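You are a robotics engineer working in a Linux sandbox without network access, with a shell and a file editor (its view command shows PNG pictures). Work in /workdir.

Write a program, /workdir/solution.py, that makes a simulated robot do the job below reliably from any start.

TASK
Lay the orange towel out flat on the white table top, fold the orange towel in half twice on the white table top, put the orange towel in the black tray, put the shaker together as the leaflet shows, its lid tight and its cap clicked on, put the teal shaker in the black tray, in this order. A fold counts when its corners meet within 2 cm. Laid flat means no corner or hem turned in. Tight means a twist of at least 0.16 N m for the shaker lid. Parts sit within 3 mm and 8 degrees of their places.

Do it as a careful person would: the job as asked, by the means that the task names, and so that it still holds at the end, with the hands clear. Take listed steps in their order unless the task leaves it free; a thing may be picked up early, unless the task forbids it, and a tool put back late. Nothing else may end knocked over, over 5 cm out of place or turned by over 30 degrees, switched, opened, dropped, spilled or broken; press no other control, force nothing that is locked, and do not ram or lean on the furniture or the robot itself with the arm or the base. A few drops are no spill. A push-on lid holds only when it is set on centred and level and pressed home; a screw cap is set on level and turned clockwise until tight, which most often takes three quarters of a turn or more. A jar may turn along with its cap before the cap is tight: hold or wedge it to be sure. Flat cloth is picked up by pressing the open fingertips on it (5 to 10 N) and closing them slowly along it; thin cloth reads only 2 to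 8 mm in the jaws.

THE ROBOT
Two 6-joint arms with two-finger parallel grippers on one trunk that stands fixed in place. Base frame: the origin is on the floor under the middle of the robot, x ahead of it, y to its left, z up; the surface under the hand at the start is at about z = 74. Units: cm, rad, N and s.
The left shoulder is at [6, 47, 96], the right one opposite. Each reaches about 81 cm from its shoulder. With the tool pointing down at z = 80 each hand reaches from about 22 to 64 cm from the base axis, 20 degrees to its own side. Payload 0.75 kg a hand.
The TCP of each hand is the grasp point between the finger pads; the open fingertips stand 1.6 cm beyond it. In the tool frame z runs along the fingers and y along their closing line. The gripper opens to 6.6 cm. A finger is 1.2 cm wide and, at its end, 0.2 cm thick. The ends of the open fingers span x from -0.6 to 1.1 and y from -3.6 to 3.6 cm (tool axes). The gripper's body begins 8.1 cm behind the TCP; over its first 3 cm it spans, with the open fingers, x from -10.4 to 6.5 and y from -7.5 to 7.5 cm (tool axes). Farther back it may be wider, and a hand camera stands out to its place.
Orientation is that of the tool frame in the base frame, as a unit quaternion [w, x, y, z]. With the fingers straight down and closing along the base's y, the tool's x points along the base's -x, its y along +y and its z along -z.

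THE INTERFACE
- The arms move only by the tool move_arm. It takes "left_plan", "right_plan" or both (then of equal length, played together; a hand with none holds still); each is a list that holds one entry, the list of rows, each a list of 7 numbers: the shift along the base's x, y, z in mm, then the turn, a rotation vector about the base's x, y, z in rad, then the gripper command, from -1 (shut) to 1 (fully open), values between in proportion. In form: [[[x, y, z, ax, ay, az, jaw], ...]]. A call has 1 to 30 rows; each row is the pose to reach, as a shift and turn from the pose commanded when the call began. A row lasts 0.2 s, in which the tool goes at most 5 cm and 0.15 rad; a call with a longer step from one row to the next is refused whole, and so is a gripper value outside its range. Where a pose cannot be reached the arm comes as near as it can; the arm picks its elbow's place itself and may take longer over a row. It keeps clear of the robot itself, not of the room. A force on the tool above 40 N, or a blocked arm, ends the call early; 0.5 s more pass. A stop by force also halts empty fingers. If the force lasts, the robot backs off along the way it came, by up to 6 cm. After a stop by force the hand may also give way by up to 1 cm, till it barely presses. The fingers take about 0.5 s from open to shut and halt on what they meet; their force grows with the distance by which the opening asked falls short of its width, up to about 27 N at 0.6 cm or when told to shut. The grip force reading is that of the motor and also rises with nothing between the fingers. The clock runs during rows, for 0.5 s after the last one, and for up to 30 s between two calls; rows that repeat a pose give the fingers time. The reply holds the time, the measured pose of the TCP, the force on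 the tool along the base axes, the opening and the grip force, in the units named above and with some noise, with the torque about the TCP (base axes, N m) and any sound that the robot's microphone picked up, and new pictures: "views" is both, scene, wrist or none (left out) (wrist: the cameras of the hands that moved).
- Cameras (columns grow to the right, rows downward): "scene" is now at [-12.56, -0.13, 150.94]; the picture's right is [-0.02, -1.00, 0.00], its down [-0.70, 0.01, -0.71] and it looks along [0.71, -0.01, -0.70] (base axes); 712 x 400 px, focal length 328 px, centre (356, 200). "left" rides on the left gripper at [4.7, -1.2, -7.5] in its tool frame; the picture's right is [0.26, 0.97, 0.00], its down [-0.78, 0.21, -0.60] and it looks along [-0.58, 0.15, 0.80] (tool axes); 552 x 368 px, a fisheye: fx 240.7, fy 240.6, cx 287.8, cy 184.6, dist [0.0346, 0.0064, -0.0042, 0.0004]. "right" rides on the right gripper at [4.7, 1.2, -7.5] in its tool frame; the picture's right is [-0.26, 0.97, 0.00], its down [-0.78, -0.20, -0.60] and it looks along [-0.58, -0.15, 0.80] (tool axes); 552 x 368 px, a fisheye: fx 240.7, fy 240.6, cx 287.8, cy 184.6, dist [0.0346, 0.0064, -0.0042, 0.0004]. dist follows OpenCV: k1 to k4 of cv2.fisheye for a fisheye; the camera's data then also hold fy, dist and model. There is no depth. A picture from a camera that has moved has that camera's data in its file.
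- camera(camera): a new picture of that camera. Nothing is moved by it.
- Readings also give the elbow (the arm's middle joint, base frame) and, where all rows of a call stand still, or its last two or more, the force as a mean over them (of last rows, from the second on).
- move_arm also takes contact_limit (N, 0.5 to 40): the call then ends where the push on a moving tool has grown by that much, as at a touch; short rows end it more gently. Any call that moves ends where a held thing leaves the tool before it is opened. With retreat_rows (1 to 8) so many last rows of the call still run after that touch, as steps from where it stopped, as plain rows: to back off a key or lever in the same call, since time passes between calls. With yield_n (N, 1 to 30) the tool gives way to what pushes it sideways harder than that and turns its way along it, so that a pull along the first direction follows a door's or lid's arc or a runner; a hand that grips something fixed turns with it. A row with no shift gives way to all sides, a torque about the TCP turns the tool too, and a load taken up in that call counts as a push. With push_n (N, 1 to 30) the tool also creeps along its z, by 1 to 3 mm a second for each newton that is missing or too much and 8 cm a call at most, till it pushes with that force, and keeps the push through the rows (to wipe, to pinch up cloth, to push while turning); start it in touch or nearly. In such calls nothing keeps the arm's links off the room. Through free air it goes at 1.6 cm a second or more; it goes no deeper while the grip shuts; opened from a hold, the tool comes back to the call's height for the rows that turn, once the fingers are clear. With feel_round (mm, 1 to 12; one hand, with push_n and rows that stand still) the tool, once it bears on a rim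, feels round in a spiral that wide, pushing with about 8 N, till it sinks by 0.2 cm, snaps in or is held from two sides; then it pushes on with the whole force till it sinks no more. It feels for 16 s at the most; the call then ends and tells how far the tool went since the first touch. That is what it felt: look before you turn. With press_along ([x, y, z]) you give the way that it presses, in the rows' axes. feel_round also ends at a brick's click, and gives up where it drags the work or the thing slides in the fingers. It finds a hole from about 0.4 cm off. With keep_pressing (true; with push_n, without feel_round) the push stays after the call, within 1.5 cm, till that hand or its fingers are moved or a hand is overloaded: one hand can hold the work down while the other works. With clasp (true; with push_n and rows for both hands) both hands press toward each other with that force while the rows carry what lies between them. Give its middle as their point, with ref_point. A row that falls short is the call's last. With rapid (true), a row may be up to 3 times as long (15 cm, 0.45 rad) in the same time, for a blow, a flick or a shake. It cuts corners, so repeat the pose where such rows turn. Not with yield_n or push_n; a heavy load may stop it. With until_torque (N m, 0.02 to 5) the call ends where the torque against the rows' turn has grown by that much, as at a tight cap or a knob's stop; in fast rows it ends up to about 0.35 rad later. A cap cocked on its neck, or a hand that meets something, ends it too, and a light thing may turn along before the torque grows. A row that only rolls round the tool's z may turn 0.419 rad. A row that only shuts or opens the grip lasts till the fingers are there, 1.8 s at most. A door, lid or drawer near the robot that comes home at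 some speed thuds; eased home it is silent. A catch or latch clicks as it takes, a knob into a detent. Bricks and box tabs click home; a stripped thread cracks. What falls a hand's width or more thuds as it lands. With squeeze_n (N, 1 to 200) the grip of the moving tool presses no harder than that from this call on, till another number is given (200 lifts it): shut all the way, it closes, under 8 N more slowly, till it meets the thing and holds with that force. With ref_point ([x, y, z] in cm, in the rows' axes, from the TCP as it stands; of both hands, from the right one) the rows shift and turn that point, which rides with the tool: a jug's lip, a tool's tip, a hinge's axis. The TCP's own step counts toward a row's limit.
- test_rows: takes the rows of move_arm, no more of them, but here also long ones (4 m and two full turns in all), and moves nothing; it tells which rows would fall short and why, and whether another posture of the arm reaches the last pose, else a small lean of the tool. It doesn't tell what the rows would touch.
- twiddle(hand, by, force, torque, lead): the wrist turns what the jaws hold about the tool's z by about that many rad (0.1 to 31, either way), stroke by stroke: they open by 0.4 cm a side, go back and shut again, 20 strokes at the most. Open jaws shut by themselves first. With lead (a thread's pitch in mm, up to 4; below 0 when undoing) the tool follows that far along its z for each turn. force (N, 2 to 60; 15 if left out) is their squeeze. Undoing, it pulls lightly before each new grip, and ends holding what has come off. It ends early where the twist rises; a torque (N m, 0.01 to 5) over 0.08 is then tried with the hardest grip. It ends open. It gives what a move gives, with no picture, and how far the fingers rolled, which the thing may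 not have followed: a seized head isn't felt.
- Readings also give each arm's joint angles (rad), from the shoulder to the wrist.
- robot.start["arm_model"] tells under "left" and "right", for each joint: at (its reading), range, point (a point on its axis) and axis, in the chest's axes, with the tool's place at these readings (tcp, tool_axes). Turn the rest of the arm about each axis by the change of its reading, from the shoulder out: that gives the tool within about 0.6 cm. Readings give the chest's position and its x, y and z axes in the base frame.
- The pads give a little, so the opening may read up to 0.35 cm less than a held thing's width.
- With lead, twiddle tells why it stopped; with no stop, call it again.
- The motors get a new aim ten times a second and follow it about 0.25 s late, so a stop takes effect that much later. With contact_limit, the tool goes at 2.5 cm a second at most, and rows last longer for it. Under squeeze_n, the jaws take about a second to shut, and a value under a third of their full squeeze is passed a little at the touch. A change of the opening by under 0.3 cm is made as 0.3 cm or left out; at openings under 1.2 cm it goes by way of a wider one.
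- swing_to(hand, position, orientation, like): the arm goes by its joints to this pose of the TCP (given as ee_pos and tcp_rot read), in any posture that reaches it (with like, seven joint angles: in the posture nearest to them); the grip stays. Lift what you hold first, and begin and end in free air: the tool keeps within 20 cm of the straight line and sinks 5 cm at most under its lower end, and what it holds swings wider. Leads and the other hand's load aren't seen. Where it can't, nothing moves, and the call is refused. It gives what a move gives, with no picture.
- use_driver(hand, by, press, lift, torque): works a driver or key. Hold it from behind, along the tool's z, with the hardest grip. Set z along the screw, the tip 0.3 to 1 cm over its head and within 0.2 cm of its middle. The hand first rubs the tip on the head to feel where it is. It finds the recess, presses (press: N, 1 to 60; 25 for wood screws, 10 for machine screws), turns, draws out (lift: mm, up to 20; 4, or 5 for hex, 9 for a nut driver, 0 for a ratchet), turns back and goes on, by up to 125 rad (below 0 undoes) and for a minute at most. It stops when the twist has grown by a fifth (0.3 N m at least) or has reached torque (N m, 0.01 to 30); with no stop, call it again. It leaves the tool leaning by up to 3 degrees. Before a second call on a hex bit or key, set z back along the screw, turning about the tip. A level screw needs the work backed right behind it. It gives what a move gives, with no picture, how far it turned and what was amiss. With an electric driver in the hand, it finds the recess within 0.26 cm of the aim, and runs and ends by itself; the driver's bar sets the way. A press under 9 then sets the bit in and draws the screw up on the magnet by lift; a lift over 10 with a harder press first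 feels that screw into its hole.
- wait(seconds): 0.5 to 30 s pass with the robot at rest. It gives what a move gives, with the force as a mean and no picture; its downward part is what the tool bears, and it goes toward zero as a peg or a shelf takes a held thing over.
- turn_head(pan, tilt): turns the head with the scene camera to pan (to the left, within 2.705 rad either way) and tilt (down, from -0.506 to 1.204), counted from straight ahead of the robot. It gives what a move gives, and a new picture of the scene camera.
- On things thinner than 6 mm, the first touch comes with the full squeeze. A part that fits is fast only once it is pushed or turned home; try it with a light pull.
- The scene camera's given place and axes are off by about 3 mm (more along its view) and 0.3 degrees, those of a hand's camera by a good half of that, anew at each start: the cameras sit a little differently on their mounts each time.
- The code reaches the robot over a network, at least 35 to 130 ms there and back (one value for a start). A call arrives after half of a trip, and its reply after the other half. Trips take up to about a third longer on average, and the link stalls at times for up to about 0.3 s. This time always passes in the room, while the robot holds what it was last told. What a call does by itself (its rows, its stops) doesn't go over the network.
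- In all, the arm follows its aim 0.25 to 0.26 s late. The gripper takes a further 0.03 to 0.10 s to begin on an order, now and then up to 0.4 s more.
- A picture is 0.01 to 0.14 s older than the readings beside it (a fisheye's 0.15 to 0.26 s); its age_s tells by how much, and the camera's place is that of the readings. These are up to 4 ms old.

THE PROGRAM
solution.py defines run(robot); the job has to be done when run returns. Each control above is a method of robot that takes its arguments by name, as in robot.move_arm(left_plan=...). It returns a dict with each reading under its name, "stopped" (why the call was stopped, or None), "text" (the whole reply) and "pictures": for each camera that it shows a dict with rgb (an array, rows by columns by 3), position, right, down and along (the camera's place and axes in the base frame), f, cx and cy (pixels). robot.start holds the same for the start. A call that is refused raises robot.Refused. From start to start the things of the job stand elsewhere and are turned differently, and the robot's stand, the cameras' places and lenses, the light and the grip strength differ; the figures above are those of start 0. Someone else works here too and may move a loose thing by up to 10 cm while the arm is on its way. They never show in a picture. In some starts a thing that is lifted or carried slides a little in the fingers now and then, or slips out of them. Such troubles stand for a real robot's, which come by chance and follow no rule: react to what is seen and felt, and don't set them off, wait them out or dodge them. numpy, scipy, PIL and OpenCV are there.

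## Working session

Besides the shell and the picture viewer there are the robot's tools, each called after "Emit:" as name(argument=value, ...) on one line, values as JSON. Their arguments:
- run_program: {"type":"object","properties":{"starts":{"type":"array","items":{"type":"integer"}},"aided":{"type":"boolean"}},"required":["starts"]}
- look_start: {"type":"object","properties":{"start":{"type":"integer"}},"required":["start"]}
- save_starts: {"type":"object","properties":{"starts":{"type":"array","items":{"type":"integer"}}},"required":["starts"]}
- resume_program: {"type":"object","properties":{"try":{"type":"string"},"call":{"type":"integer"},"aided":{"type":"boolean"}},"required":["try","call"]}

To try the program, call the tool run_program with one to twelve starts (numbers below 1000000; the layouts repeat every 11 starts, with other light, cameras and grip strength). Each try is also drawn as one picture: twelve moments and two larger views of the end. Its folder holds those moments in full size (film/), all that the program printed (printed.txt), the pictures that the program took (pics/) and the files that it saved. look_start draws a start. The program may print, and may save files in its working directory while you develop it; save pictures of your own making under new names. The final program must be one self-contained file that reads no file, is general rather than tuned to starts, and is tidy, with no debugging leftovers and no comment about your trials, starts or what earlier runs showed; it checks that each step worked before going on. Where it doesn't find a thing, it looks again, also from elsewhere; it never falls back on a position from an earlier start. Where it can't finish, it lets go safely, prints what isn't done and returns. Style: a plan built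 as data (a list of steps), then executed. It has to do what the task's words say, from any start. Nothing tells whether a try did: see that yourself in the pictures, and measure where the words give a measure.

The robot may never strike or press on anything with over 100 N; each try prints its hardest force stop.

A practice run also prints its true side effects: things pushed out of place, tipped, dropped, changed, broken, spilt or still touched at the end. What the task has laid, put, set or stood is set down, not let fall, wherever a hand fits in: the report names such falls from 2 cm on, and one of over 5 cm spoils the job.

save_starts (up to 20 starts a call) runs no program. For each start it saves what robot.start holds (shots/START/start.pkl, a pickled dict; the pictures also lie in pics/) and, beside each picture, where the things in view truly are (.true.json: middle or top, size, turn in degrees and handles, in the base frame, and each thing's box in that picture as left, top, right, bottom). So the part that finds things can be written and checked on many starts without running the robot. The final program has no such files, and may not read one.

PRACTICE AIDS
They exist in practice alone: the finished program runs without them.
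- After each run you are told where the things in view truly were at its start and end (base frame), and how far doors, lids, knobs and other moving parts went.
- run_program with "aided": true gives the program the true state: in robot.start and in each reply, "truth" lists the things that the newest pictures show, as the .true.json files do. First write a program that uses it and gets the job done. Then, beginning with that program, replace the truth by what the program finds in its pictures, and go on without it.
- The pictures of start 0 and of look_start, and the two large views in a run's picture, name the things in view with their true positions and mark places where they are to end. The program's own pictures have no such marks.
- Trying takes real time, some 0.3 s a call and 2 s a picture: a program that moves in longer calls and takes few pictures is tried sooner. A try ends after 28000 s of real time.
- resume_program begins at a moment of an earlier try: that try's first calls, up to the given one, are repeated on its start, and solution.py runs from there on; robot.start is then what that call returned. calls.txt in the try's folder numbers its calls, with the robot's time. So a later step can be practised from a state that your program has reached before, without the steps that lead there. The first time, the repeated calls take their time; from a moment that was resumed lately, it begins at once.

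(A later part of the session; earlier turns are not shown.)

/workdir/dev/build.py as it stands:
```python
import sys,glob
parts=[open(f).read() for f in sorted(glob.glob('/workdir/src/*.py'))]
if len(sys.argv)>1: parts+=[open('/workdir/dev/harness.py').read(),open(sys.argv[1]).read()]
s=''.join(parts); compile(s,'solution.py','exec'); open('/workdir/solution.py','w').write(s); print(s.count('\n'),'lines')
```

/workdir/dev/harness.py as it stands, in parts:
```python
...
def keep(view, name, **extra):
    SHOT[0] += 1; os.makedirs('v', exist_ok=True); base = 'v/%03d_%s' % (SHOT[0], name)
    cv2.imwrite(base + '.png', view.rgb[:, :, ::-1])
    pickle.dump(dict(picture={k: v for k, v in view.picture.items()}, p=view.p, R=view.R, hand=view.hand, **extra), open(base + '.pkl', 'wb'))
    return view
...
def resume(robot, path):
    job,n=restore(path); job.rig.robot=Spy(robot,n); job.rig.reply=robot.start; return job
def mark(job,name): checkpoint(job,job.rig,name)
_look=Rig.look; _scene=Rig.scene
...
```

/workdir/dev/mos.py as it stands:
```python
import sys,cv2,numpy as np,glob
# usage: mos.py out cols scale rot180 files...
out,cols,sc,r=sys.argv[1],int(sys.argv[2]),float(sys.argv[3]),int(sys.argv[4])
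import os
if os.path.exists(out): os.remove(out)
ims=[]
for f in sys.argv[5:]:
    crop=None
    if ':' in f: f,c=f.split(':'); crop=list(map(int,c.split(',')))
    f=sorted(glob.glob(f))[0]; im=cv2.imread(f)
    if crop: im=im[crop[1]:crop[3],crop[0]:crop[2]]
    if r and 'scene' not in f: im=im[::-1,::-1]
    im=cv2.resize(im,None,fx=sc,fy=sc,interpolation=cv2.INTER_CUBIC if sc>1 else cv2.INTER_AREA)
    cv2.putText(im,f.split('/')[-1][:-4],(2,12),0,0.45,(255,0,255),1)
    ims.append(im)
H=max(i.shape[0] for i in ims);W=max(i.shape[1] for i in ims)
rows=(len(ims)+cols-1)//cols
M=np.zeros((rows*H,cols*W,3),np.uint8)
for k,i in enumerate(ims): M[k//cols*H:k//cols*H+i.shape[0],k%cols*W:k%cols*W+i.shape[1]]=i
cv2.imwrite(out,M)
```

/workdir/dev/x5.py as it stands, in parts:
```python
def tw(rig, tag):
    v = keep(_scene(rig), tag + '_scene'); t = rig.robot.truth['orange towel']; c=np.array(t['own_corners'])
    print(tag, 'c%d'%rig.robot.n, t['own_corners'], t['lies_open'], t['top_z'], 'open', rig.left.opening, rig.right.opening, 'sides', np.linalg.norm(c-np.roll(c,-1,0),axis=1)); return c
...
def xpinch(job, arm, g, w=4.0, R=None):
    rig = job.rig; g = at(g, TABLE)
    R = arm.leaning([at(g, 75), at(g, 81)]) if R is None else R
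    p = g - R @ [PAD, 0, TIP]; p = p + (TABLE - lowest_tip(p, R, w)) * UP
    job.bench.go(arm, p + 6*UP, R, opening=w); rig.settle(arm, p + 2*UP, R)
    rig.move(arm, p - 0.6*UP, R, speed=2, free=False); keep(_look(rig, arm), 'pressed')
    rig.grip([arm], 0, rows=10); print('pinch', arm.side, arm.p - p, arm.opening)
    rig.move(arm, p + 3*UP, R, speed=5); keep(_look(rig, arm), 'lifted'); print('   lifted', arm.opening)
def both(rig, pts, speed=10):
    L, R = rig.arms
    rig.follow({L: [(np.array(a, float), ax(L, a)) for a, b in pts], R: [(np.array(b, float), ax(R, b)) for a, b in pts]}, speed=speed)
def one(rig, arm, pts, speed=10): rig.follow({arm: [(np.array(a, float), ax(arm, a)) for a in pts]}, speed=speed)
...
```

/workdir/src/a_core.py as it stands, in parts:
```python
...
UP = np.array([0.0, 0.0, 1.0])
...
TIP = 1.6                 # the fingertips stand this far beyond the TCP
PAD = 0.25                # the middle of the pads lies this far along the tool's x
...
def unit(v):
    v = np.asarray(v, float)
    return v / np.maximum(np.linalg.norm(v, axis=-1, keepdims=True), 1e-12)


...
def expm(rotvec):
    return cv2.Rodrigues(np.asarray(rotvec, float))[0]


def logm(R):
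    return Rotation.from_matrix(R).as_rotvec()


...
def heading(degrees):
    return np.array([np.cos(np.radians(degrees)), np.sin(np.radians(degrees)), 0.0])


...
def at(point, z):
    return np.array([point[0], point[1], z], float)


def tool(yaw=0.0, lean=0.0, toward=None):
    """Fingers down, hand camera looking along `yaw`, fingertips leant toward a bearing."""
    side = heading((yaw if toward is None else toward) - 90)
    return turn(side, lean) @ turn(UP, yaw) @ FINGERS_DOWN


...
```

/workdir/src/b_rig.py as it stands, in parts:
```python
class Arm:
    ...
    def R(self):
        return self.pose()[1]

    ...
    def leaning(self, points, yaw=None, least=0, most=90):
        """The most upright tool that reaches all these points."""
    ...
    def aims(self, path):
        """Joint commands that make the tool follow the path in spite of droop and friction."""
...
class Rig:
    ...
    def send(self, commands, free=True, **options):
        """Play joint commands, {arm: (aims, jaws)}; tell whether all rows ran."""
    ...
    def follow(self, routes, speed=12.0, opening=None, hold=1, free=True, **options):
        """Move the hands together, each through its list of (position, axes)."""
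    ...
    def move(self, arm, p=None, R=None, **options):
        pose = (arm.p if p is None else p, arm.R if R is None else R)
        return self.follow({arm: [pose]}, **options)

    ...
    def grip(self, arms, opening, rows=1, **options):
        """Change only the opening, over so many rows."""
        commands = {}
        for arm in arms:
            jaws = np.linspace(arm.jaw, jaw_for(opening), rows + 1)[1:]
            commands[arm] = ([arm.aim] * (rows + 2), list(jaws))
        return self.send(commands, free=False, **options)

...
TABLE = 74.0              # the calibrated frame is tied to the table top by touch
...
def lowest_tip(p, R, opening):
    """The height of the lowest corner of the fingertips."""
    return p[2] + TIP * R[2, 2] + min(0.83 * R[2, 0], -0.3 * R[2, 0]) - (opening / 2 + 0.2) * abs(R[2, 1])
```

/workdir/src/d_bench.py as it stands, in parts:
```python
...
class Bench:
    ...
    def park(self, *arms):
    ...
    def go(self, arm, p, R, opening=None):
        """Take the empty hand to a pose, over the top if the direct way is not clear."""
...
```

Emit:
resume_program(try="runs/013_start4", call=141, aided=true)

```text
start 4: the program ran to its end; ended at 331 s after 28 calls; force stops 0; side effects: guest towel is still touched; picture: runs/015_start4/film.png
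truly, at the start (base frame, cm): orange towel middle [62.3, 12.7, 76.5], its own corners [[65.9, 21.6, 74.3], [59.9, 7.1, 74.3], [56.4, -2.1, 74.3], [67.5, 23.1, 74.3]], 23% lying open; white table top top [59.5, -9.0, 74.0], turned -90.0 degrees; black tray top [50.0, -40.0, 74.4], turned -104.0 degrees; teal shaker middle [51.1, 17.7, 81.5], turned -92.0 degrees; whisk ball middle [33.6, 19.8, 75.8], turned -63.0 degrees; yellow strainer middle [31.3, 27.2, 75.1], turned -84.0 degrees; carry ring middle [44.0, 32.9, 74.4], turned 14.0 degrees; shaker lid middle [56.1, 28.0, 76.3], turned 105.0 degrees; spout cap middle [41.4, 14.7, 74.8], turned 89.0 degrees; orange seal cup middle [41.5, 57.3, 74.6], turned -90.0 degrees; coil spring middle [46.5, 57.2, 74.7], turned -90.0 degrees; orange seal cup middle [41.5, 51.8, 74.6], turned -90.0 degrees; screw bonnet middle [52.5, 57.8, 74.8], turned 90.0 degrees; tap body middle [51.8, 90.8, 77.2], turned -90.0 degrees; valve stem middle [43.0, 96.7, 78.1], turned -90.0 degrees; screw bonnet middle [52.5, 50.8, 74.8], turned 90.0 degrees
truly, at the end (base frame, cm): orange towel middle [61.2, 1.7, 75.7], its own corners [[62.4, 25.5, 78.2], [53.0, 0.5, 75.0], [62.0, -23.4, 77.5], [46.0, 10.7, 75.1]], 40% lying open; white table top top [59.5, -9.0, 74.0], turned -90.0 degrees; black tray top [50.0, -40.0, 74.4], turned -104.0 degrees; teal shaker middle [28.1, -2.5, 81.5], turned -95.0 degrees; whisk ball middle [30.6, 19.3, 75.8], turned -65.0 degrees; yellow strainer middle [31.3, 27.2, 75.1], turned -84.0 degrees; carry ring middle [44.0, 32.9, 74.4], turned 14.0 degrees; shaker lid middle [56.2, 30.2, 76.3], turned 106.0 degrees; spout cap middle [31.3, 12.4, 74.8], turned 32.0 degrees; shaker leaflet middle [76.8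, 7.2, 87.3], turned -100.0 degrees; black tray middle [50.0, -40.0, 75.4], turned -104.0 degrees; white tap lever middle [51.7, 44.7, 74.8], turned -90.0 degrees; screw bonnet middle [52.5, 50.8, 74.8], turned 90.0 degrees; blue tap lever middle [42.7, 44.7, 74.8], turned -90.0 degrees; screw bonnet middle [52.5, 57.8, 74.8], turned 90.0 degrees; orange seal cup middle [41.5, 51.8, 74.6], turned -90.0 degrees
start c142 [[65.9, 21.6, 74.3], [59.9, 7.1, 74.3], [56.4, -2.1, 74.3], [67.5, 23.1, 74.3]] 0.23 82.1 open 6.6 6.56 sides [15.69  9.84 27.54  2.19]
pinch right [ 0.89 -0.32  0.21] 0.68
   lifted 0.67
hang c152 [[44.1, 13.4, 81.7], [45.9, 4.5, 110.0], [42.9, 8.4, 130.4], [49.1, 18.4, 93.1]] 0.1 133.7 open 6.6 0.64 sides [29.72 20.98 39.11 13.41]
kite c155 [[43.5, 6.9, 74.3], [38.6, -20.5, 74.3], [44.9, -30.1, 97.3], [52.8, -6.9, 74.3]] 0.37 97.3 open 6.6 0.43 sides [27.83 25.71 33.61 16.64]
== checkpoint kite call 155 t 297.9 real 67
pinch left [ 0.2  -0.36  0.3 ] 0.7
   lifted 0.68
diag c167 [[42.2, 24.8, 101.5], [41.4, -1.4, 91.0], [42.0, -26.6, 102.5], [43.5, 9.2, 80.7]] 0.21 103.2 open 0.7 0.43 sides [28.24 27.71 41.94 26.03]
diaglaid c169 [[62.4, 25.5, 78.2], [53.0, 0.5, 75.0], [62.0, -23.4, 77.5], [46.0, 10.7, 75.1]] 0.4 80.6 open 0.68 0.43 sides [26.9  25.66 37.74 22.31]
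== checkpoint diag call 169 t 330.6 real 134
```

```bash
cd /workdir && cat > dev/last.py <<'E'
import sys,glob,os,subprocess
# usage: last.py cols scale [pattern...] : mosaic of the last run's kept views (scene cropped to table, hands to fingers)
run=sorted(glob.glob('/workdir/runs/*_start*'))[-1] if not os.environ.get('RUN') else glob.glob('/workdir/runs/'+os.environ['RUN']+'*')[0]
cols,sc=sys.argv[1:3]; pats=sys.argv[3:] or ['']
fs=[f for p in pats for f in sorted(glob.glob(run+'/v/*'+p+'*.png'))]
args=[f+(':170,40,550,320' if 'scene' in f else ':90,0,470,280') for f in fs]
subprocess.run(['python3','/workdir/dev/mos.py','/workdir/tmp/m.png',cols,sc,'1']+args); print(run,len(fs))
E
python3 dev/last.py 3 1.4
```

```text
/workdir/runs/015_start4 9
```

View /workdir/tmp/m.png

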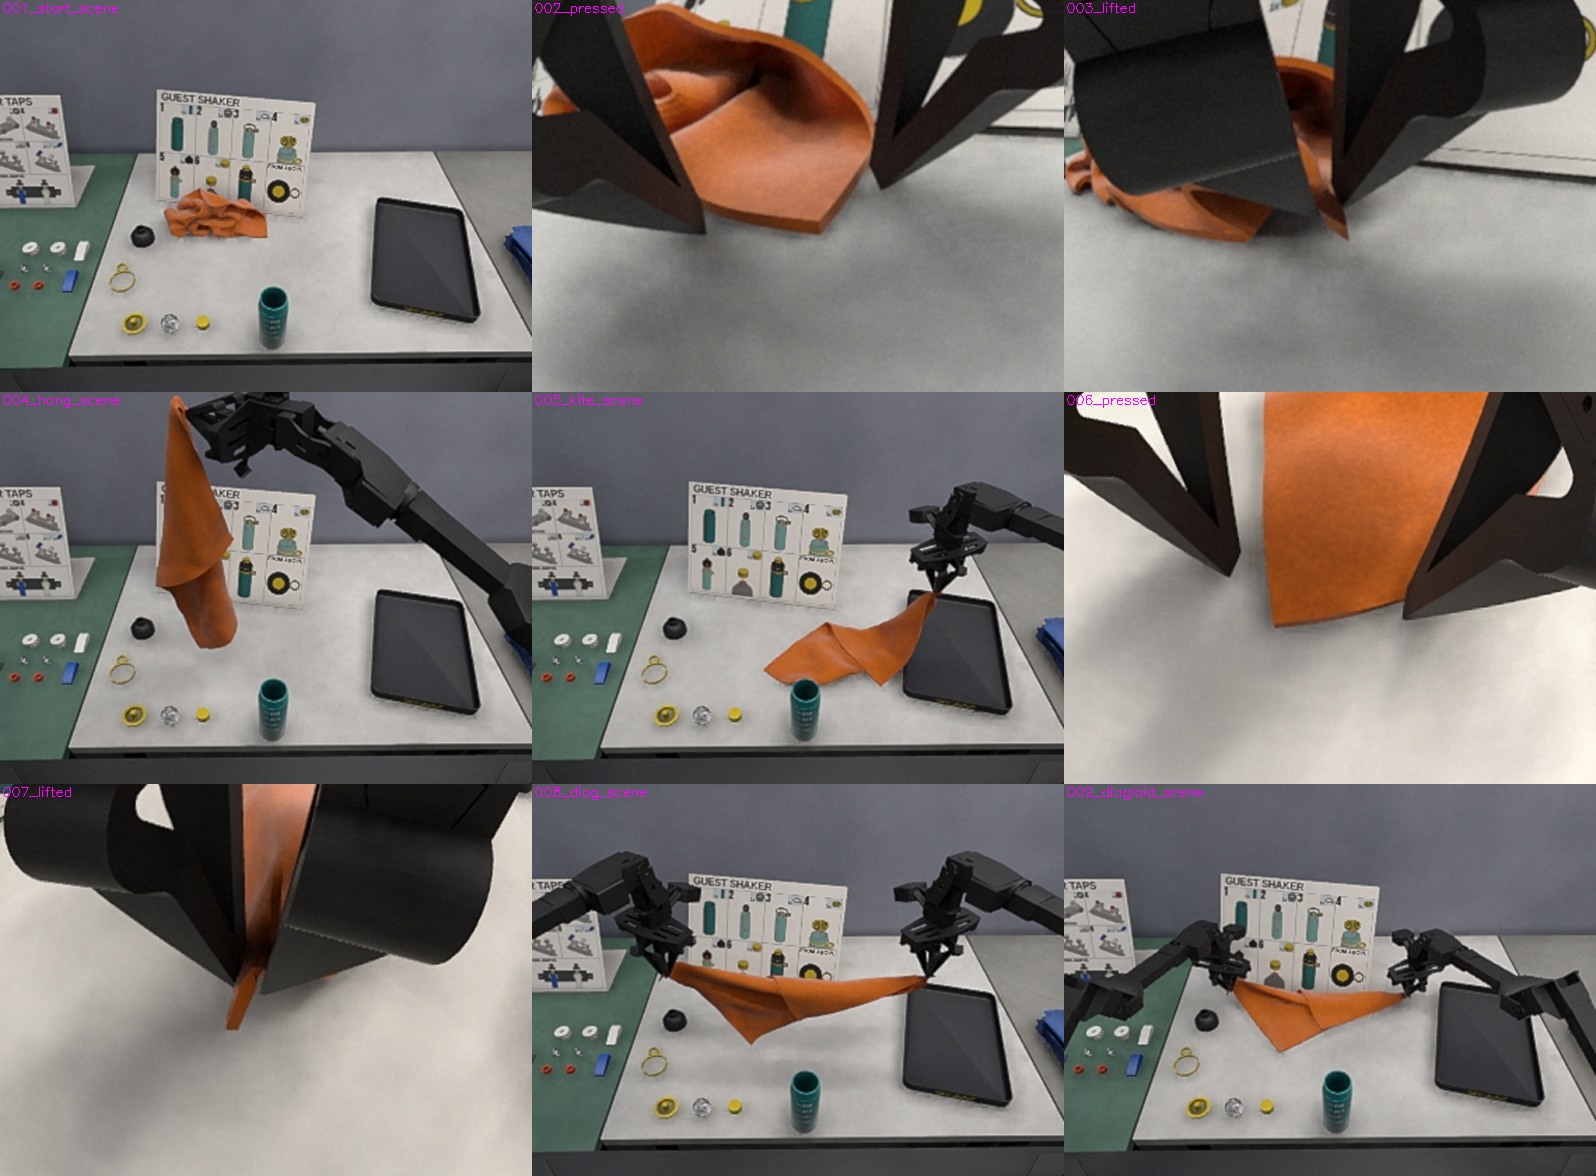

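```bash
cd /workdir && cat dev/tw.py > dev/x5.py; cat >> dev/x5.py <<'E'
def run(robot):
    job = resume(robot, '015_start4/ck_kite.pkl'); rig = job.rig; L, R = rig.arms
    one(rig, R, [(50,-30,86), (54,-26,78)]); rig.grip([R], 5, rows=3); rig.move(R, R.p + 8*UP); job.bench.park(R)
    c = tw(rig, 'kite')
    xpinch(job, L, c[0] + 1.8*unit(at(c[2]-c[0], 0)), w=5.5, R=L.leaning([at(c[0],75), at(c[0],81)], yaw=-65))
    xpinch(job, R, c[1] + 1.8*heading(15), w=5.5, R=tool(15))
    if min(L.opening, R.opening) < .1: return
    both(rig, [((46,14,95), (44,-18,95)), ((50,20,108), (50,-20,108))]); tw(rig, 'up')
    both(rig, [((50,22.5,108), (50,-21.5,108))], speed=4); tw(rig, 'up')
    mark(job, 'up')
    both(rig, [((64,22.5,104), (64,-21.5,104)), ((58,22.5,98), (58,-21.5,98)), ((37,22.5,77.5), (37,-21.5,77.5))]); c = tw(rig, 'laid')
    rig.grip([L, R], 4, rows=4); rig.follow({a: [(a.p + 6*UP, a.R)] for a in rig.arms}); job.bench.park(); tw(rig, 'free')
    mark(job, 'laid')
E
python3 dev/build.py dev/x5.py
```

```text
1191 lines
```

Emit:
resume_program(try="runs/015_start4", call=155, aided=true)

```text
start 4: the program ran to its end; ended at 389 s after 39 calls; force stops 0; side effects: none; picture: runs/016_start4/film.png
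truly, at the start (base frame, cm): orange towel middle [62.3, 12.7, 76.5], its own corners [[65.9, 21.6, 74.3], [59.9, 7.1, 74.3], [56.4, -2.1, 74.3], [67.5, 23.1, 74.3]], 23% lying open; white table top top [59.5, -9.0, 74.0], turned -90.0 degrees; black tray top [50.0, -40.0, 74.4], turned -104.0 degrees; teal shaker middle [51.1, 17.7, 81.5], turned -92.0 degrees; whisk ball middle [33.6, 19.8, 75.8], turned -63.0 degrees; yellow strainer middle [31.3, 27.2, 75.1], turned -84.0 degrees; carry ring middle [44.0, 32.9, 74.4], turned 14.0 degrees; shaker lid middle [56.1, 28.0, 76.3], turned 105.0 degrees; spout cap middle [41.4, 14.7, 74.8], turned 89.0 degrees; orange seal cup middle [41.5, 57.3, 74.6], turned -90.0 degrees; coil spring middle [46.5, 57.2, 74.7], turned -90.0 degrees; orange seal cup middle [41.5, 51.8, 74.6], turned -90.0 degrees; screw bonnet middle [52.5, 57.8, 74.8], turned 90.0 degrees; tap body middle [51.8, 90.8, 77.2], turned -90.0 degrees; valve stem middle [43.0, 96.7, 78.1], turned -90.0 degrees; screw bonnet middle [52.5, 50.8, 74.8], turned 90.0 degrees
truly, at the end (base frame, cm): orange towel middle [48.7, 0.4, 74.3], its own corners [[34.1, 22.5, 74.4], [33.3, -21.7, 74.8], [62.7, -22.1, 74.3], [63.9, 22.7, 74.3]], 100% lying open; white table top top [59.5, -9.0, 74.0], turned -90.0 degrees; black tray top [49.9, -41.9, 74.4], turned -105.0 degrees; teal shaker middle [28.1, -2.5, 81.5], turned -95.0 degrees; whisk ball middle [30.6, 19.3, 75.8], turned -65.0 degrees; yellow strainer middle [31.3, 27.2, 75.1], turned -84.0 degrees; carry ring middle [44.0, 32.9, 74.4], turned 14.0 degrees; shaker lid middle [56.2, 30.2, 76.3], turned 106.0 degrees; spout cap middle [31.3, 12.4, 74.8], turned 32.0 degrees; orange seal cup middle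 [41.5, 57.3, 74.6], turned -90.0 degrees; orange seal cup middle [41.5, 51.8, 74.6], turned -90.0 degrees; blue tap lever middle [42.7, 44.7, 74.8], turned -90.0 degrees; folded blue t-shirt middle [44.5, -72.7, 79.2], turned -90.0 degrees; folded blue t-shirt middle [44.5, -73.2, 77.1], turned -89.0 degrees; folded blue t-shirt middle [44.5, -72.7, 75.0], turned -91.0 degrees; screw bonnet middle [52.5, 57.8, 74.8], turned 90.0 degrees
kite c161 [[43.4, 6.7, 74.3], [39.0, -20.9, 74.5], [58.2, -21.5, 76.6], [52.8, -6.8, 74.3]] 0.41 80.0 open 6.6 5.02 sides [27.95 19.32 15.83 16.45]
pinch left [ 0.12 -0.56  0.31] 0.47
   lifted 0.41
pinch right [0.89 0.37 0.36] 0.5
   lifted 0.22
up c183 [[48.8, 20.6, 107.8], [48.6, -20.1, 108.1], [50.8, -21.5, 78.4], [51.0, 20.6, 80.3]] 0.12 108.2 open 0.41 0.22 sides [40.7  29.81 42.14 27.59]
up c185 [[49.2, 22.0, 106.8], [48.7, -21.1, 107.7], [49.7, -21.4, 78.0], [51.5, 22.1, 78.3]] 0.07 107.7 open 0.46 0.22 sides [43.11 29.72 43.54 28.59]
== checkpoint up call 185 t 362.5 real 206
laid c188 [[36.4, 22.6, 77.4], [36.0, -21.8, 77.8], [62.7, -22.1, 74.3], [64.1, 22.7, 74.3]] 0.92 77.8 open 0.37 0.22 sides [44.4  26.93 44.82 27.87]
free c194 [[34.1, 22.5, 74.4], [33.3, -21.7, 74.8], [62.7, -22.1, 74.3], [63.9, 22.7, 74.3]] 1.0 75.0 open 4.06 4.01 sides [44.21 29.41 44.82 29.8 ]
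== checkpoint laid call 194 t 388.8 real 244
```

```bash
cd /workdir && python3 dev/last.py 3 1.4
```

```text
/workdir/runs/016_start4 9
```

View /workdir/tmp/m.png

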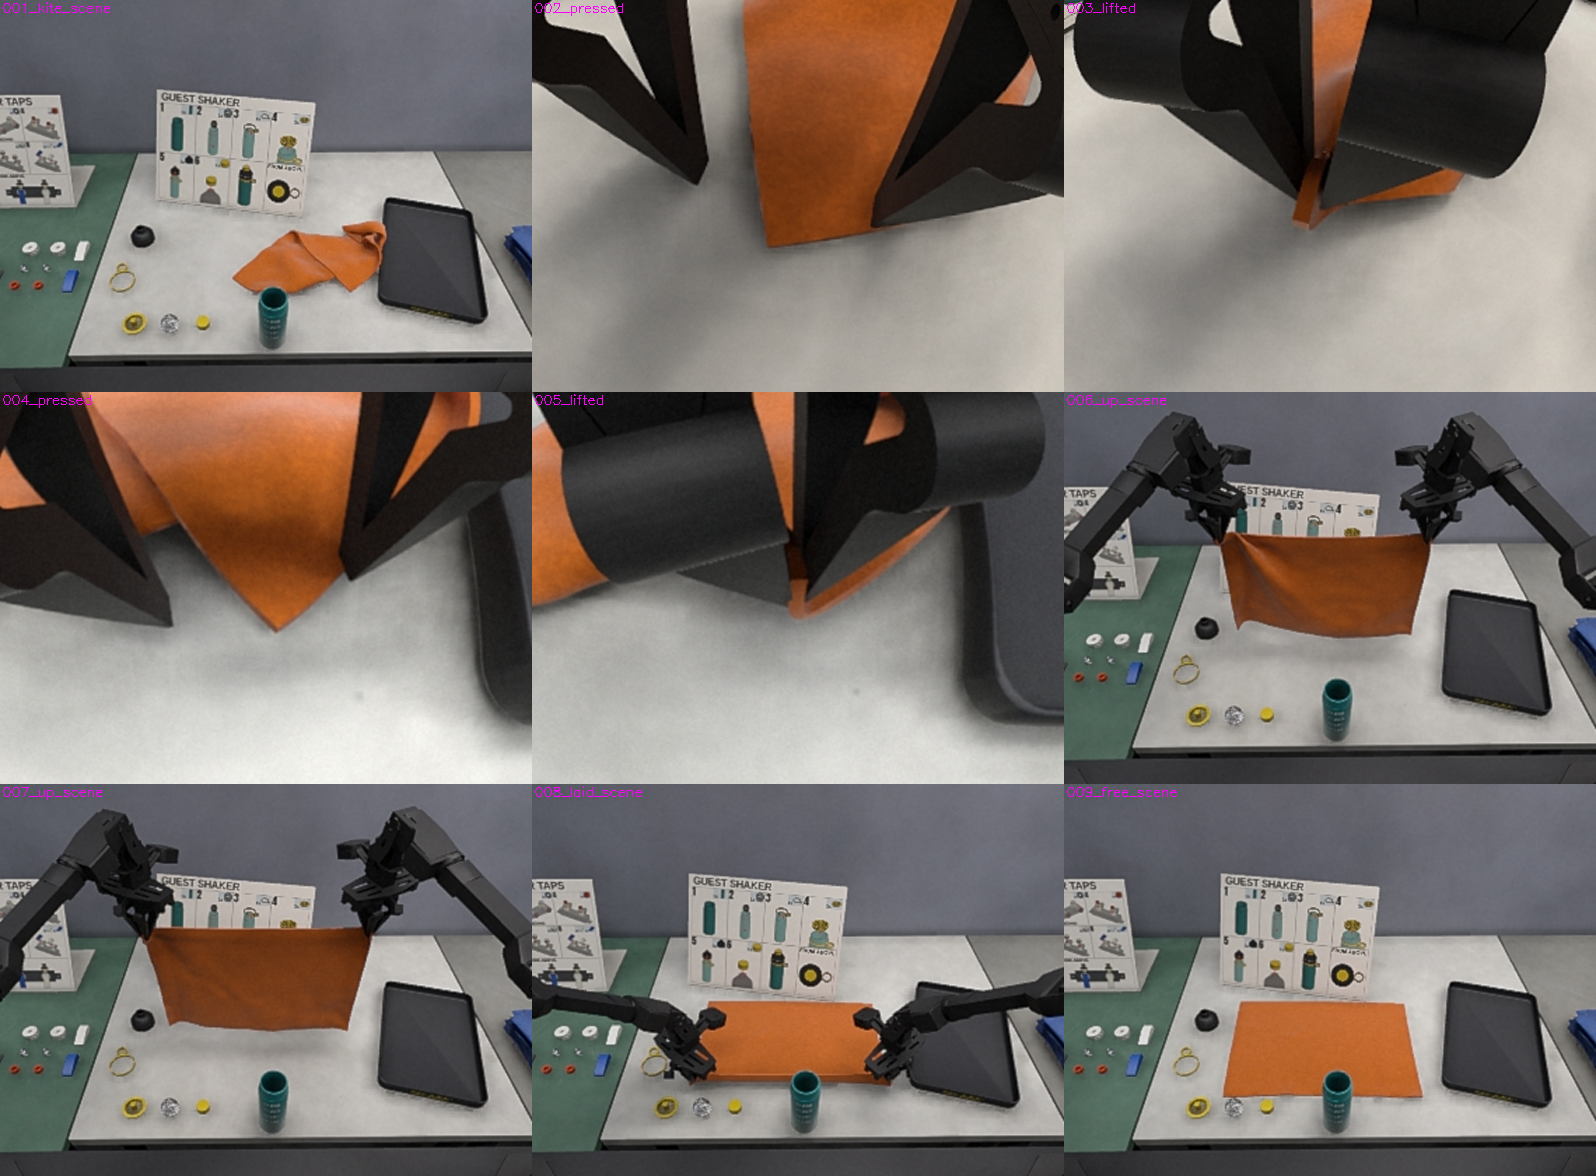

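```bash
cd /workdir
cat dev/tw.py > dev/x5.py; cat >> dev/x5.py <<'E'
def run(robot):
    job = resume(robot, '016_start4/ck_laid.pkl'); rig = job.rig; L, R = rig.arms
    c = tw(rig, 'flat')
    gl = c[3] + 2.0*heading(-135); gr = c[2] + [-1.3, 1.6, 0]
    xpinch(job, L, gl, w=5.5, R=L.leaning([at(gl,75), at(gl,81)], yaw=-45))
    xpinch(job, R, gr, w=5.0, R=R.leaning([at(gr,75), at(gr,81)], yaw=0))
    if min(L.opening, R.opening) < .1: return
    el = c[0] + 2.0*heading(-45); er = c[1] + [1.3, 1.6, 0]
    def route(a, g, e, R1):
        R0 = a.R; out = []
        for u, h in ((.2, 6), (.5, 9), (.8, 6), (.95, 2.5), (1, 0.9)):
            O = expm(min(1, u*1.3) * logm(R1 @ R0.T)) @ R0
            out.append((at(g + u*(e - g), TABLE + h) - O @ [PAD, 0, TIP], O))
        return out
    rl, rr = route(L, gl, el, tool(-90)), route(R, gr, er, tool(0))
    rig.follow({L: rl[:3], R: rr[:3]}, speed=8); tw(rig, 'mid'); keep(_look(rig, L), 'l'); keep(_look(rig, R), 'r')
    rig.follow({L: rl[3:], R: rr[3:]}, speed=5); tw(rig, 'end'); keep(_look(rig, L), 'l'); keep(_look(rig, R), 'r')
    rig.grip([L, R], 3, rows=4); rig.follow({a: [(a.p + 6*UP, a.R)] for a in rig.arms}, speed=6); keep(_look(rig, L), 'l'); keep(_look(rig, R), 'r')
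    job.bench.park(); c = tw(rig, 'free'); print(c[3]-c[0], c[2]-c[1])
    mark(job, 'fold')
E
python3 dev/build.py dev/x5.py
```

```text
1198 lines
```

Emit:
resume_program(try="runs/016_start4", call=194, aided=true)

```text
start 4: the program ran to its end; ended at 457 s after 37 calls; force stops 0; side effects: none; picture: runs/017_start4/film.png
truly, at the start (base frame, cm): orange towel middle [62.3, 12.7, 76.5], its own corners [[65.9, 21.6, 74.3], [59.9, 7.1, 74.3], [56.4, -2.1, 74.3], [67.5, 23.1, 74.3]], 23% lying open; white table top top [59.5, -9.0, 74.0], turned -90.0 degrees; black tray top [50.0, -40.0, 74.4], turned -104.0 degrees; teal shaker middle [51.1, 17.7, 81.5], turned -92.0 degrees; whisk ball middle [33.6, 19.8, 75.8], turned -63.0 degrees; yellow strainer middle [31.3, 27.2, 75.1], turned -84.0 degrees; carry ring middle [44.0, 32.9, 74.4], turned 14.0 degrees; shaker lid middle [56.1, 28.0, 76.3], turned 105.0 degrees; spout cap middle [41.4, 14.7, 74.8], turned 89.0 degrees; orange seal cup middle [41.5, 57.3, 74.6], turned -90.0 degrees; coil spring middle [46.5, 57.2, 74.7], turned -90.0 degrees; orange seal cup middle [41.5, 51.8, 74.6], turned -90.0 degrees; screw bonnet middle [52.5, 57.8, 74.8], turned 90.0 degrees; tap body middle [51.8, 90.8, 77.2], turned -90.0 degrees; valve stem middle [43.0, 96.7, 78.1], turned -90.0 degrees; screw bonnet middle [52.5, 50.8, 74.8], turned 90.0 degrees
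truly, at the end (base frame, cm): orange towel middle [43.9, 4.6, 74.7], its own corners [[32.0, 24.7, 74.3], [36.5, -19.4, 74.7], [59.8, -9.0, 74.3], [34.7, 22.0, 77.0]], 63% lying open; white table top top [59.5, -9.0, 74.0], turned -90.0 degrees; black tray top [49.9, -41.9, 74.4], turned -105.0 degrees; teal shaker middle [28.1, -2.5, 81.5], turned -95.0 degrees; whisk ball middle [30.6, 19.3, 75.8], turned -65.0 degrees; yellow strainer middle [31.3, 27.2, 75.1], turned -85.0 degrees; carry ring middle [44.0, 32.9, 74.4], turned 14.0 degrees; shaker lid middle [56.2, 30.2, 76.3], turned 106.0 degrees; spout cap middle [30.7, 12.5, 74.8], turned 36.0 degrees; orange seal cup middle [41.5, 57.3, 74.6], turned -90.0 degrees; orange seal cup middle [41.5, 51.8, 74.6], turned -90.0 degrees; blue tap lever middle [42.7, 44.7, 74.8], turned -90.0 degrees; folded blue t-shirt middle [44.5, -72.7, 79.2], turned -90.0 degrees; folded blue t-shirt middle [44.5, -73.2, 77.1], turned -89.0 degrees; folded blue t-shirt middle [44.5, -72.7, 75.0], turned -91.0 degrees; screw bonnet middle [52.5, 57.8, 74.8], turned 90.0 degrees
flat c195 [[34.1, 22.5, 74.4], [33.3, -21.7, 74.8], [62.7, -22.1, 74.3], [63.9, 22.7, 74.3]] 1.0 75.0 open 4.06 4.01 sides [44.21 29.41 44.82 29.8 ]
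pinch left [ 0.58 -0.5   0.56] 0.58
   lifted 0.56
pinch right [0.24 0.31 0.38] 0.7
   lifted 0.34
   [216] move_arm STOPPED: stopped in row 10 (right hand): the held thing left the tool; the commanded pose is now the measured one
mid c217 [[35.8, 24.1, 74.4], [34.5, -20.0, 74.8], [56.8, -19.3, 74.3], [51.3, 21.2, 81.8]] 0.69 83.0 open 0.55 0.0 sides [44.12 22.32 41.55 17.42]
end c221 [[31.0, 24.5, 74.3], [36.5, -19.4, 74.7], [59.8, -9.0, 74.3], [35.5, 21.4, 74.7]] 0.61 77.9 open 0.55 0.0 sides [44.24 25.52 38.92  5.48]
free c231 [[32.0, 24.7, 74.3], [36.5, -19.4, 74.7], [59.8, -9.0, 74.3], [34.7, 22.0, 77.0]] 0.63 77.9 open 2.99 3.0 sides [44.33 25.52 39.98  4.68]
[ 2.7 -2.7  2.7] [23.3 10.4 -0.4]
== checkpoint fold call 231 t 456.7 real 341
```

```bash
cd /workdir && python3 dev/last.py 4 1.1 pressed lifted _l.p _r.p scene;  python3 dev/last.py 4 1.1
```

```text
/workdir/runs/017_start4 8
/workdir/runs/017_start4 14
```

View /workdir/tmp/m.png

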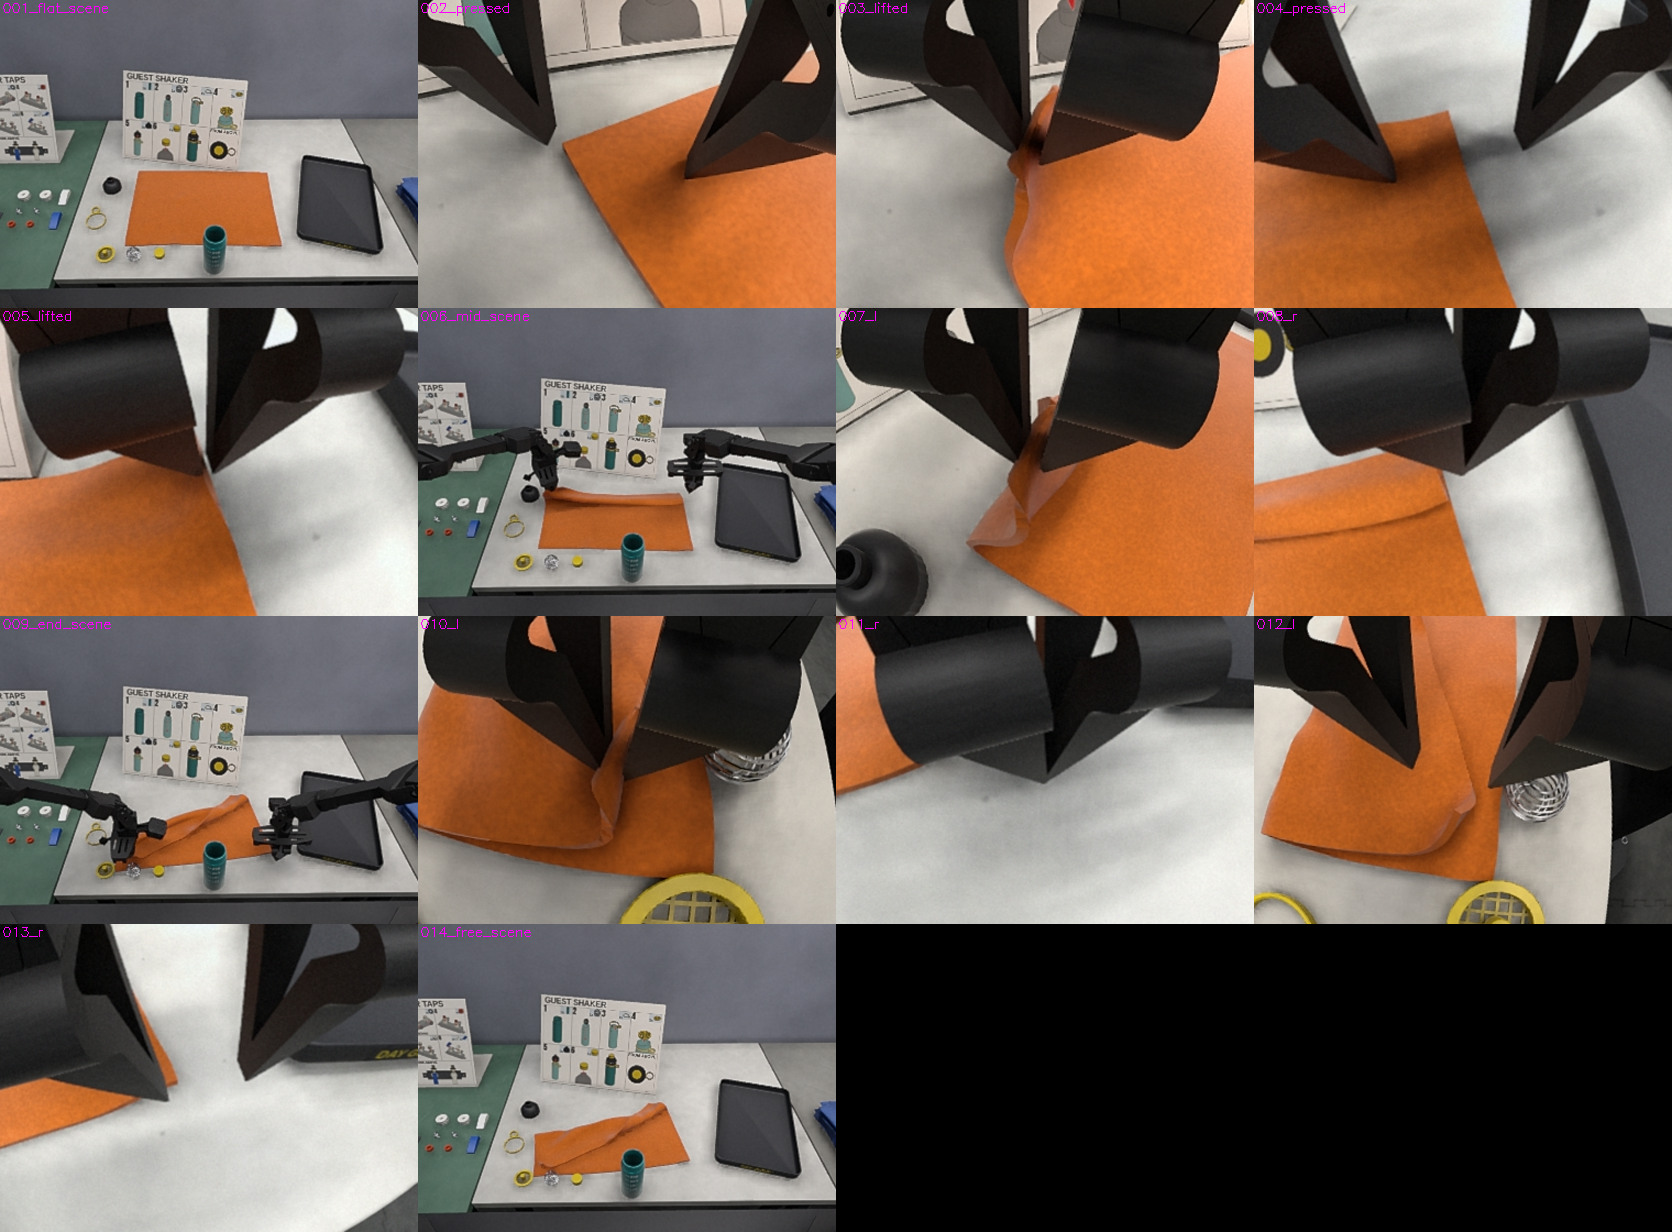

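```bash
cd /workdir && cat >> dev/tw.py <<'E'
def tipat(g, h, O): return at(g, TABLE + h) - O @ [PAD, 0, TIP]
def pinch2(job, grips, w, pin=0.0, press=0.6):
    """grips: {arm: (point, axes, inward)}"""
    rig = job.rig; P = {}
    for a, (g, O, inw) in grips.items():
        p = tipat(g, 0, O); P[a] = p + (TABLE - lowest_tip(p, O, w)) * UP
        job.bench.go(a, P[a] + 7*UP, O, opening=w)
    for _ in range(2): rig.follow({a: [(P[a] + 1.5*UP, grips[a][1])] for a in P})
    rig.follow({a: [(P[a] - press*UP, grips[a][1])] for a in P}, speed=2, free=False)
    for a in P: keep(_look(rig, a), 'pressed')
    cmd = {}
    for a in P:
        n = 10; O = grips[a][1]
        path = [(P[a] - press*UP + pin*min(1, (k+1.5)/n)*grips[a][2], O, 0) for k in range(n+2)]
        cmd[a] = (a.aims(path) if pin else [a.aim]*(n+2), list(np.linspace(a.jaw, -1, n+1)[1:]))
    rig.send(cmd, free=False)
    print('pinch', [(a.p - P[a], a.opening) for a in P])
    rig.follow({a: [(a.p + 2.5*UP, a.R)] for a in P}, speed=5); print('   lifted', [a.opening for a in P])
    for a in P: keep(_look(rig, a), 'lifted')
def arc(a, g, e, R1, slack):
    R0 = a.R; out = []
    for u, h in ((.2, 7), (.5, 10), (.8, 6), (.95, 2.5), (1, 1.0)):
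        O = expm(min(1, u*1.3) * logm(R1 @ R0.T)) @ R0
        out.append((tipat(g + u*(e - g) - a.sign*slack*(u < .9)*heading(90), h, O), O))
    return out
E
cat dev/tw.py > dev/x5.py; cat >> dev/x5.py <<'E'
def run(robot):
    job = resume(robot, '016_start4/ck_up.pkl'); rig = job.rig; L, R = rig.arms
    both(rig, [((66,22.5,105), (66,-21.5,105)), ((61,22.5,98), (61,-21.5,98)), ((39,22.5,76.6), (39,-21.5,76.6))]); c = tw(rig, 'laid')
    rig.grip([L, R], 3, rows=4); rig.follow({a: [(a.p + 6*UP, a.R)] for a in rig.arms}); job.bench.park(); c = tw(rig, 'free')
    mark(job, 'laid')
    d = 1.4
    gl, gr = c[0] + d*heading(-45), c[1] + d*heading(45)
    pinch2(job, {L: (gl, tool(-45), 0), R: (gr, tool(45), 0)}, 4.5); tw(rig, 'pinched')
    if min(L.opening, R.opening) < .1: return
    el, er = c[3] + d*heading(-135), c[2] + d*heading(135)
    rl, rr = arc(L, gl, el, tool(-100, 24, -23), .6), arc(R, gr, er, tool(100, 24, 23), .6)
    rig.follow({L: rl, R: rr}, speed=7); tw(rig, 'end'); keep(_look(rig, L), 'l'); keep(_look(rig, R), 'r')
    rig.grip([L, R], 2, rows=4); rig.follow({a: [(a.p + 5*UP, a.R)] for a in rig.arms}, speed=6); keep(_look(rig, L), 'l'); keep(_look(rig, R), 'r')
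    job.bench.park(); c = tw(rig, 'free'); print(c[0]-c[3], c[1]-c[2])
    mark(job, 'fold')
E
python3 dev/build.py dev/x5.py
```

```text
1218 lines
```

Emit:
resume_program(try="runs/016_start4", call=185, aided=true)

```text
start 4: the program ran to its end; ended at 427 s after 33 calls; force stops 0; side effects: none; picture: runs/018_start4/film.png
truly, at the start (base frame, cm): orange towel middle [62.3, 12.7, 76.5], its own corners [[65.9, 21.6, 74.3], [59.9, 7.1, 74.3], [56.4, -2.1, 74.3], [67.5, 23.1, 74.3]], 23% lying open; white table top top [59.5, -9.0, 74.0], turned -90.0 degrees; black tray top [50.0, -40.0, 74.4], turned -104.0 degrees; teal shaker middle [51.1, 17.7, 81.5], turned -92.0 degrees; whisk ball middle [33.6, 19.8, 75.8], turned -63.0 degrees; yellow strainer middle [31.3, 27.2, 75.1], turned -84.0 degrees; carry ring middle [44.0, 32.9, 74.4], turned 14.0 degrees; shaker lid middle [56.1, 28.0, 76.3], turned 105.0 degrees; spout cap middle [41.4, 14.7, 74.8], turned 89.0 degrees; orange seal cup middle [41.5, 57.3, 74.6], turned -90.0 degrees; coil spring middle [46.5, 57.2, 74.7], turned -90.0 degrees; orange seal cup middle [41.5, 51.8, 74.6], turned -90.0 degrees; screw bonnet middle [52.5, 57.8, 74.8], turned 90.0 degrees; tap body middle [51.8, 90.8, 77.2], turned -90.0 degrees; valve stem middle [43.0, 96.7, 78.1], turned -90.0 degrees; screw bonnet middle [52.5, 50.8, 74.8], turned 90.0 degrees
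truly, at the end (base frame, cm): orange towel middle [57.4, 0.9, 74.8], its own corners [[69.6, 16.8, 76.5], [59.3, -19.4, 77.0], [59.3, -21.2, 74.3], [67.3, 22.2, 74.3]], 51% lying open; white table top top [59.5, -9.0, 74.0], turned -90.0 degrees; black tray top [49.9, -41.9, 74.4], turned -105.0 degrees; teal shaker middle [28.1, -2.5, 81.5], turned -95.0 degrees; whisk ball middle [30.6, 19.3, 75.8], turned -65.0 degrees; yellow strainer middle [31.3, 27.2, 75.1], turned -84.0 degrees; carry ring middle [44.0, 32.9, 74.4], turned 14.0 degrees; shaker lid middle [56.2, 30.2, 76.3], turned 106.0 degrees; spout cap middle [31.3, 12.4, 74.8], turned 32.0 degrees; orange seal cup middle [41.5, 57.3, 74.6], turned -90.0 degrees; orange seal cup middle [41.5, 51.8, 74.6], turned -90.0 degrees; blue tap lever middle [42.7, 44.7, 74.8], turned -90.0 degrees; folded blue t-shirt middle [44.5, -72.7, 79.2], turned -90.0 degrees; folded blue t-shirt middle [44.5, -73.2, 77.1], turned -89.0 degrees; screw bonnet middle [52.5, 57.8, 74.8], turned 90.0 degrees; folded blue t-shirt middle [44.5, -72.7, 75.0], turned -91.0 degrees
laid c188 [[38.3, 22.5, 76.5], [38.1, -21.8, 77.0], [59.6, -21.4, 74.3], [66.1, 22.4, 74.3]] 0.89 77.0 open 0.37 0.22 sides [44.3  21.67 44.28 27.89]
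free c194 [[36.4, 22.5, 74.5], [35.8, -21.5, 74.9], [59.6, -21.4, 74.3], [65.9, 22.5, 74.3]] 0.96 76.3 open 3.0 3.04 sides [44.01 23.81 44.35 29.5 ]
== checkpoint laid call 194 t 384.4 real 229
pinch [(array([0.87, 0.17, 0.32]), 0.38), (array([-0.17,  0.03,  0.  ]), 0.24)]
   lifted [0.38, 0.24]
pinched c206 [[37.1, 22.1, 77.8], [36.4, -20.4, 78.5], [59.5, -21.5, 74.3], [65.1, 22.5, 74.3]] 0.9 78.5 open 0.38 0.24 sides [42.51 23.5  44.35 28.22]
end c208 [[64.5, 22.2, 76.0], [57.4, -20.2, 76.9], [59.6, -21.2, 74.3], [67.9, 21.5, 74.3]] 0.48 77.3 open 0.38 0.23 sides [43.    3.55 43.5   3.87]
free c218 [[69.6, 16.8, 76.5], [59.3, -19.4, 77.0], [59.3, -21.2, 74.3], [67.3, 22.2, 74.3]] 0.51 77.0 open 2.02 1.94 sides [37.64  3.24 44.13  6.27]
[ 2.3 -5.4  2.2] [0.  1.8 2.7]
== checkpoint fold call 218 t 426.5 real 318
```

```bash
cd /workdir && python3 dev/last.py 5 1.0
```

```text
/workdir/runs/018_start4 13
```

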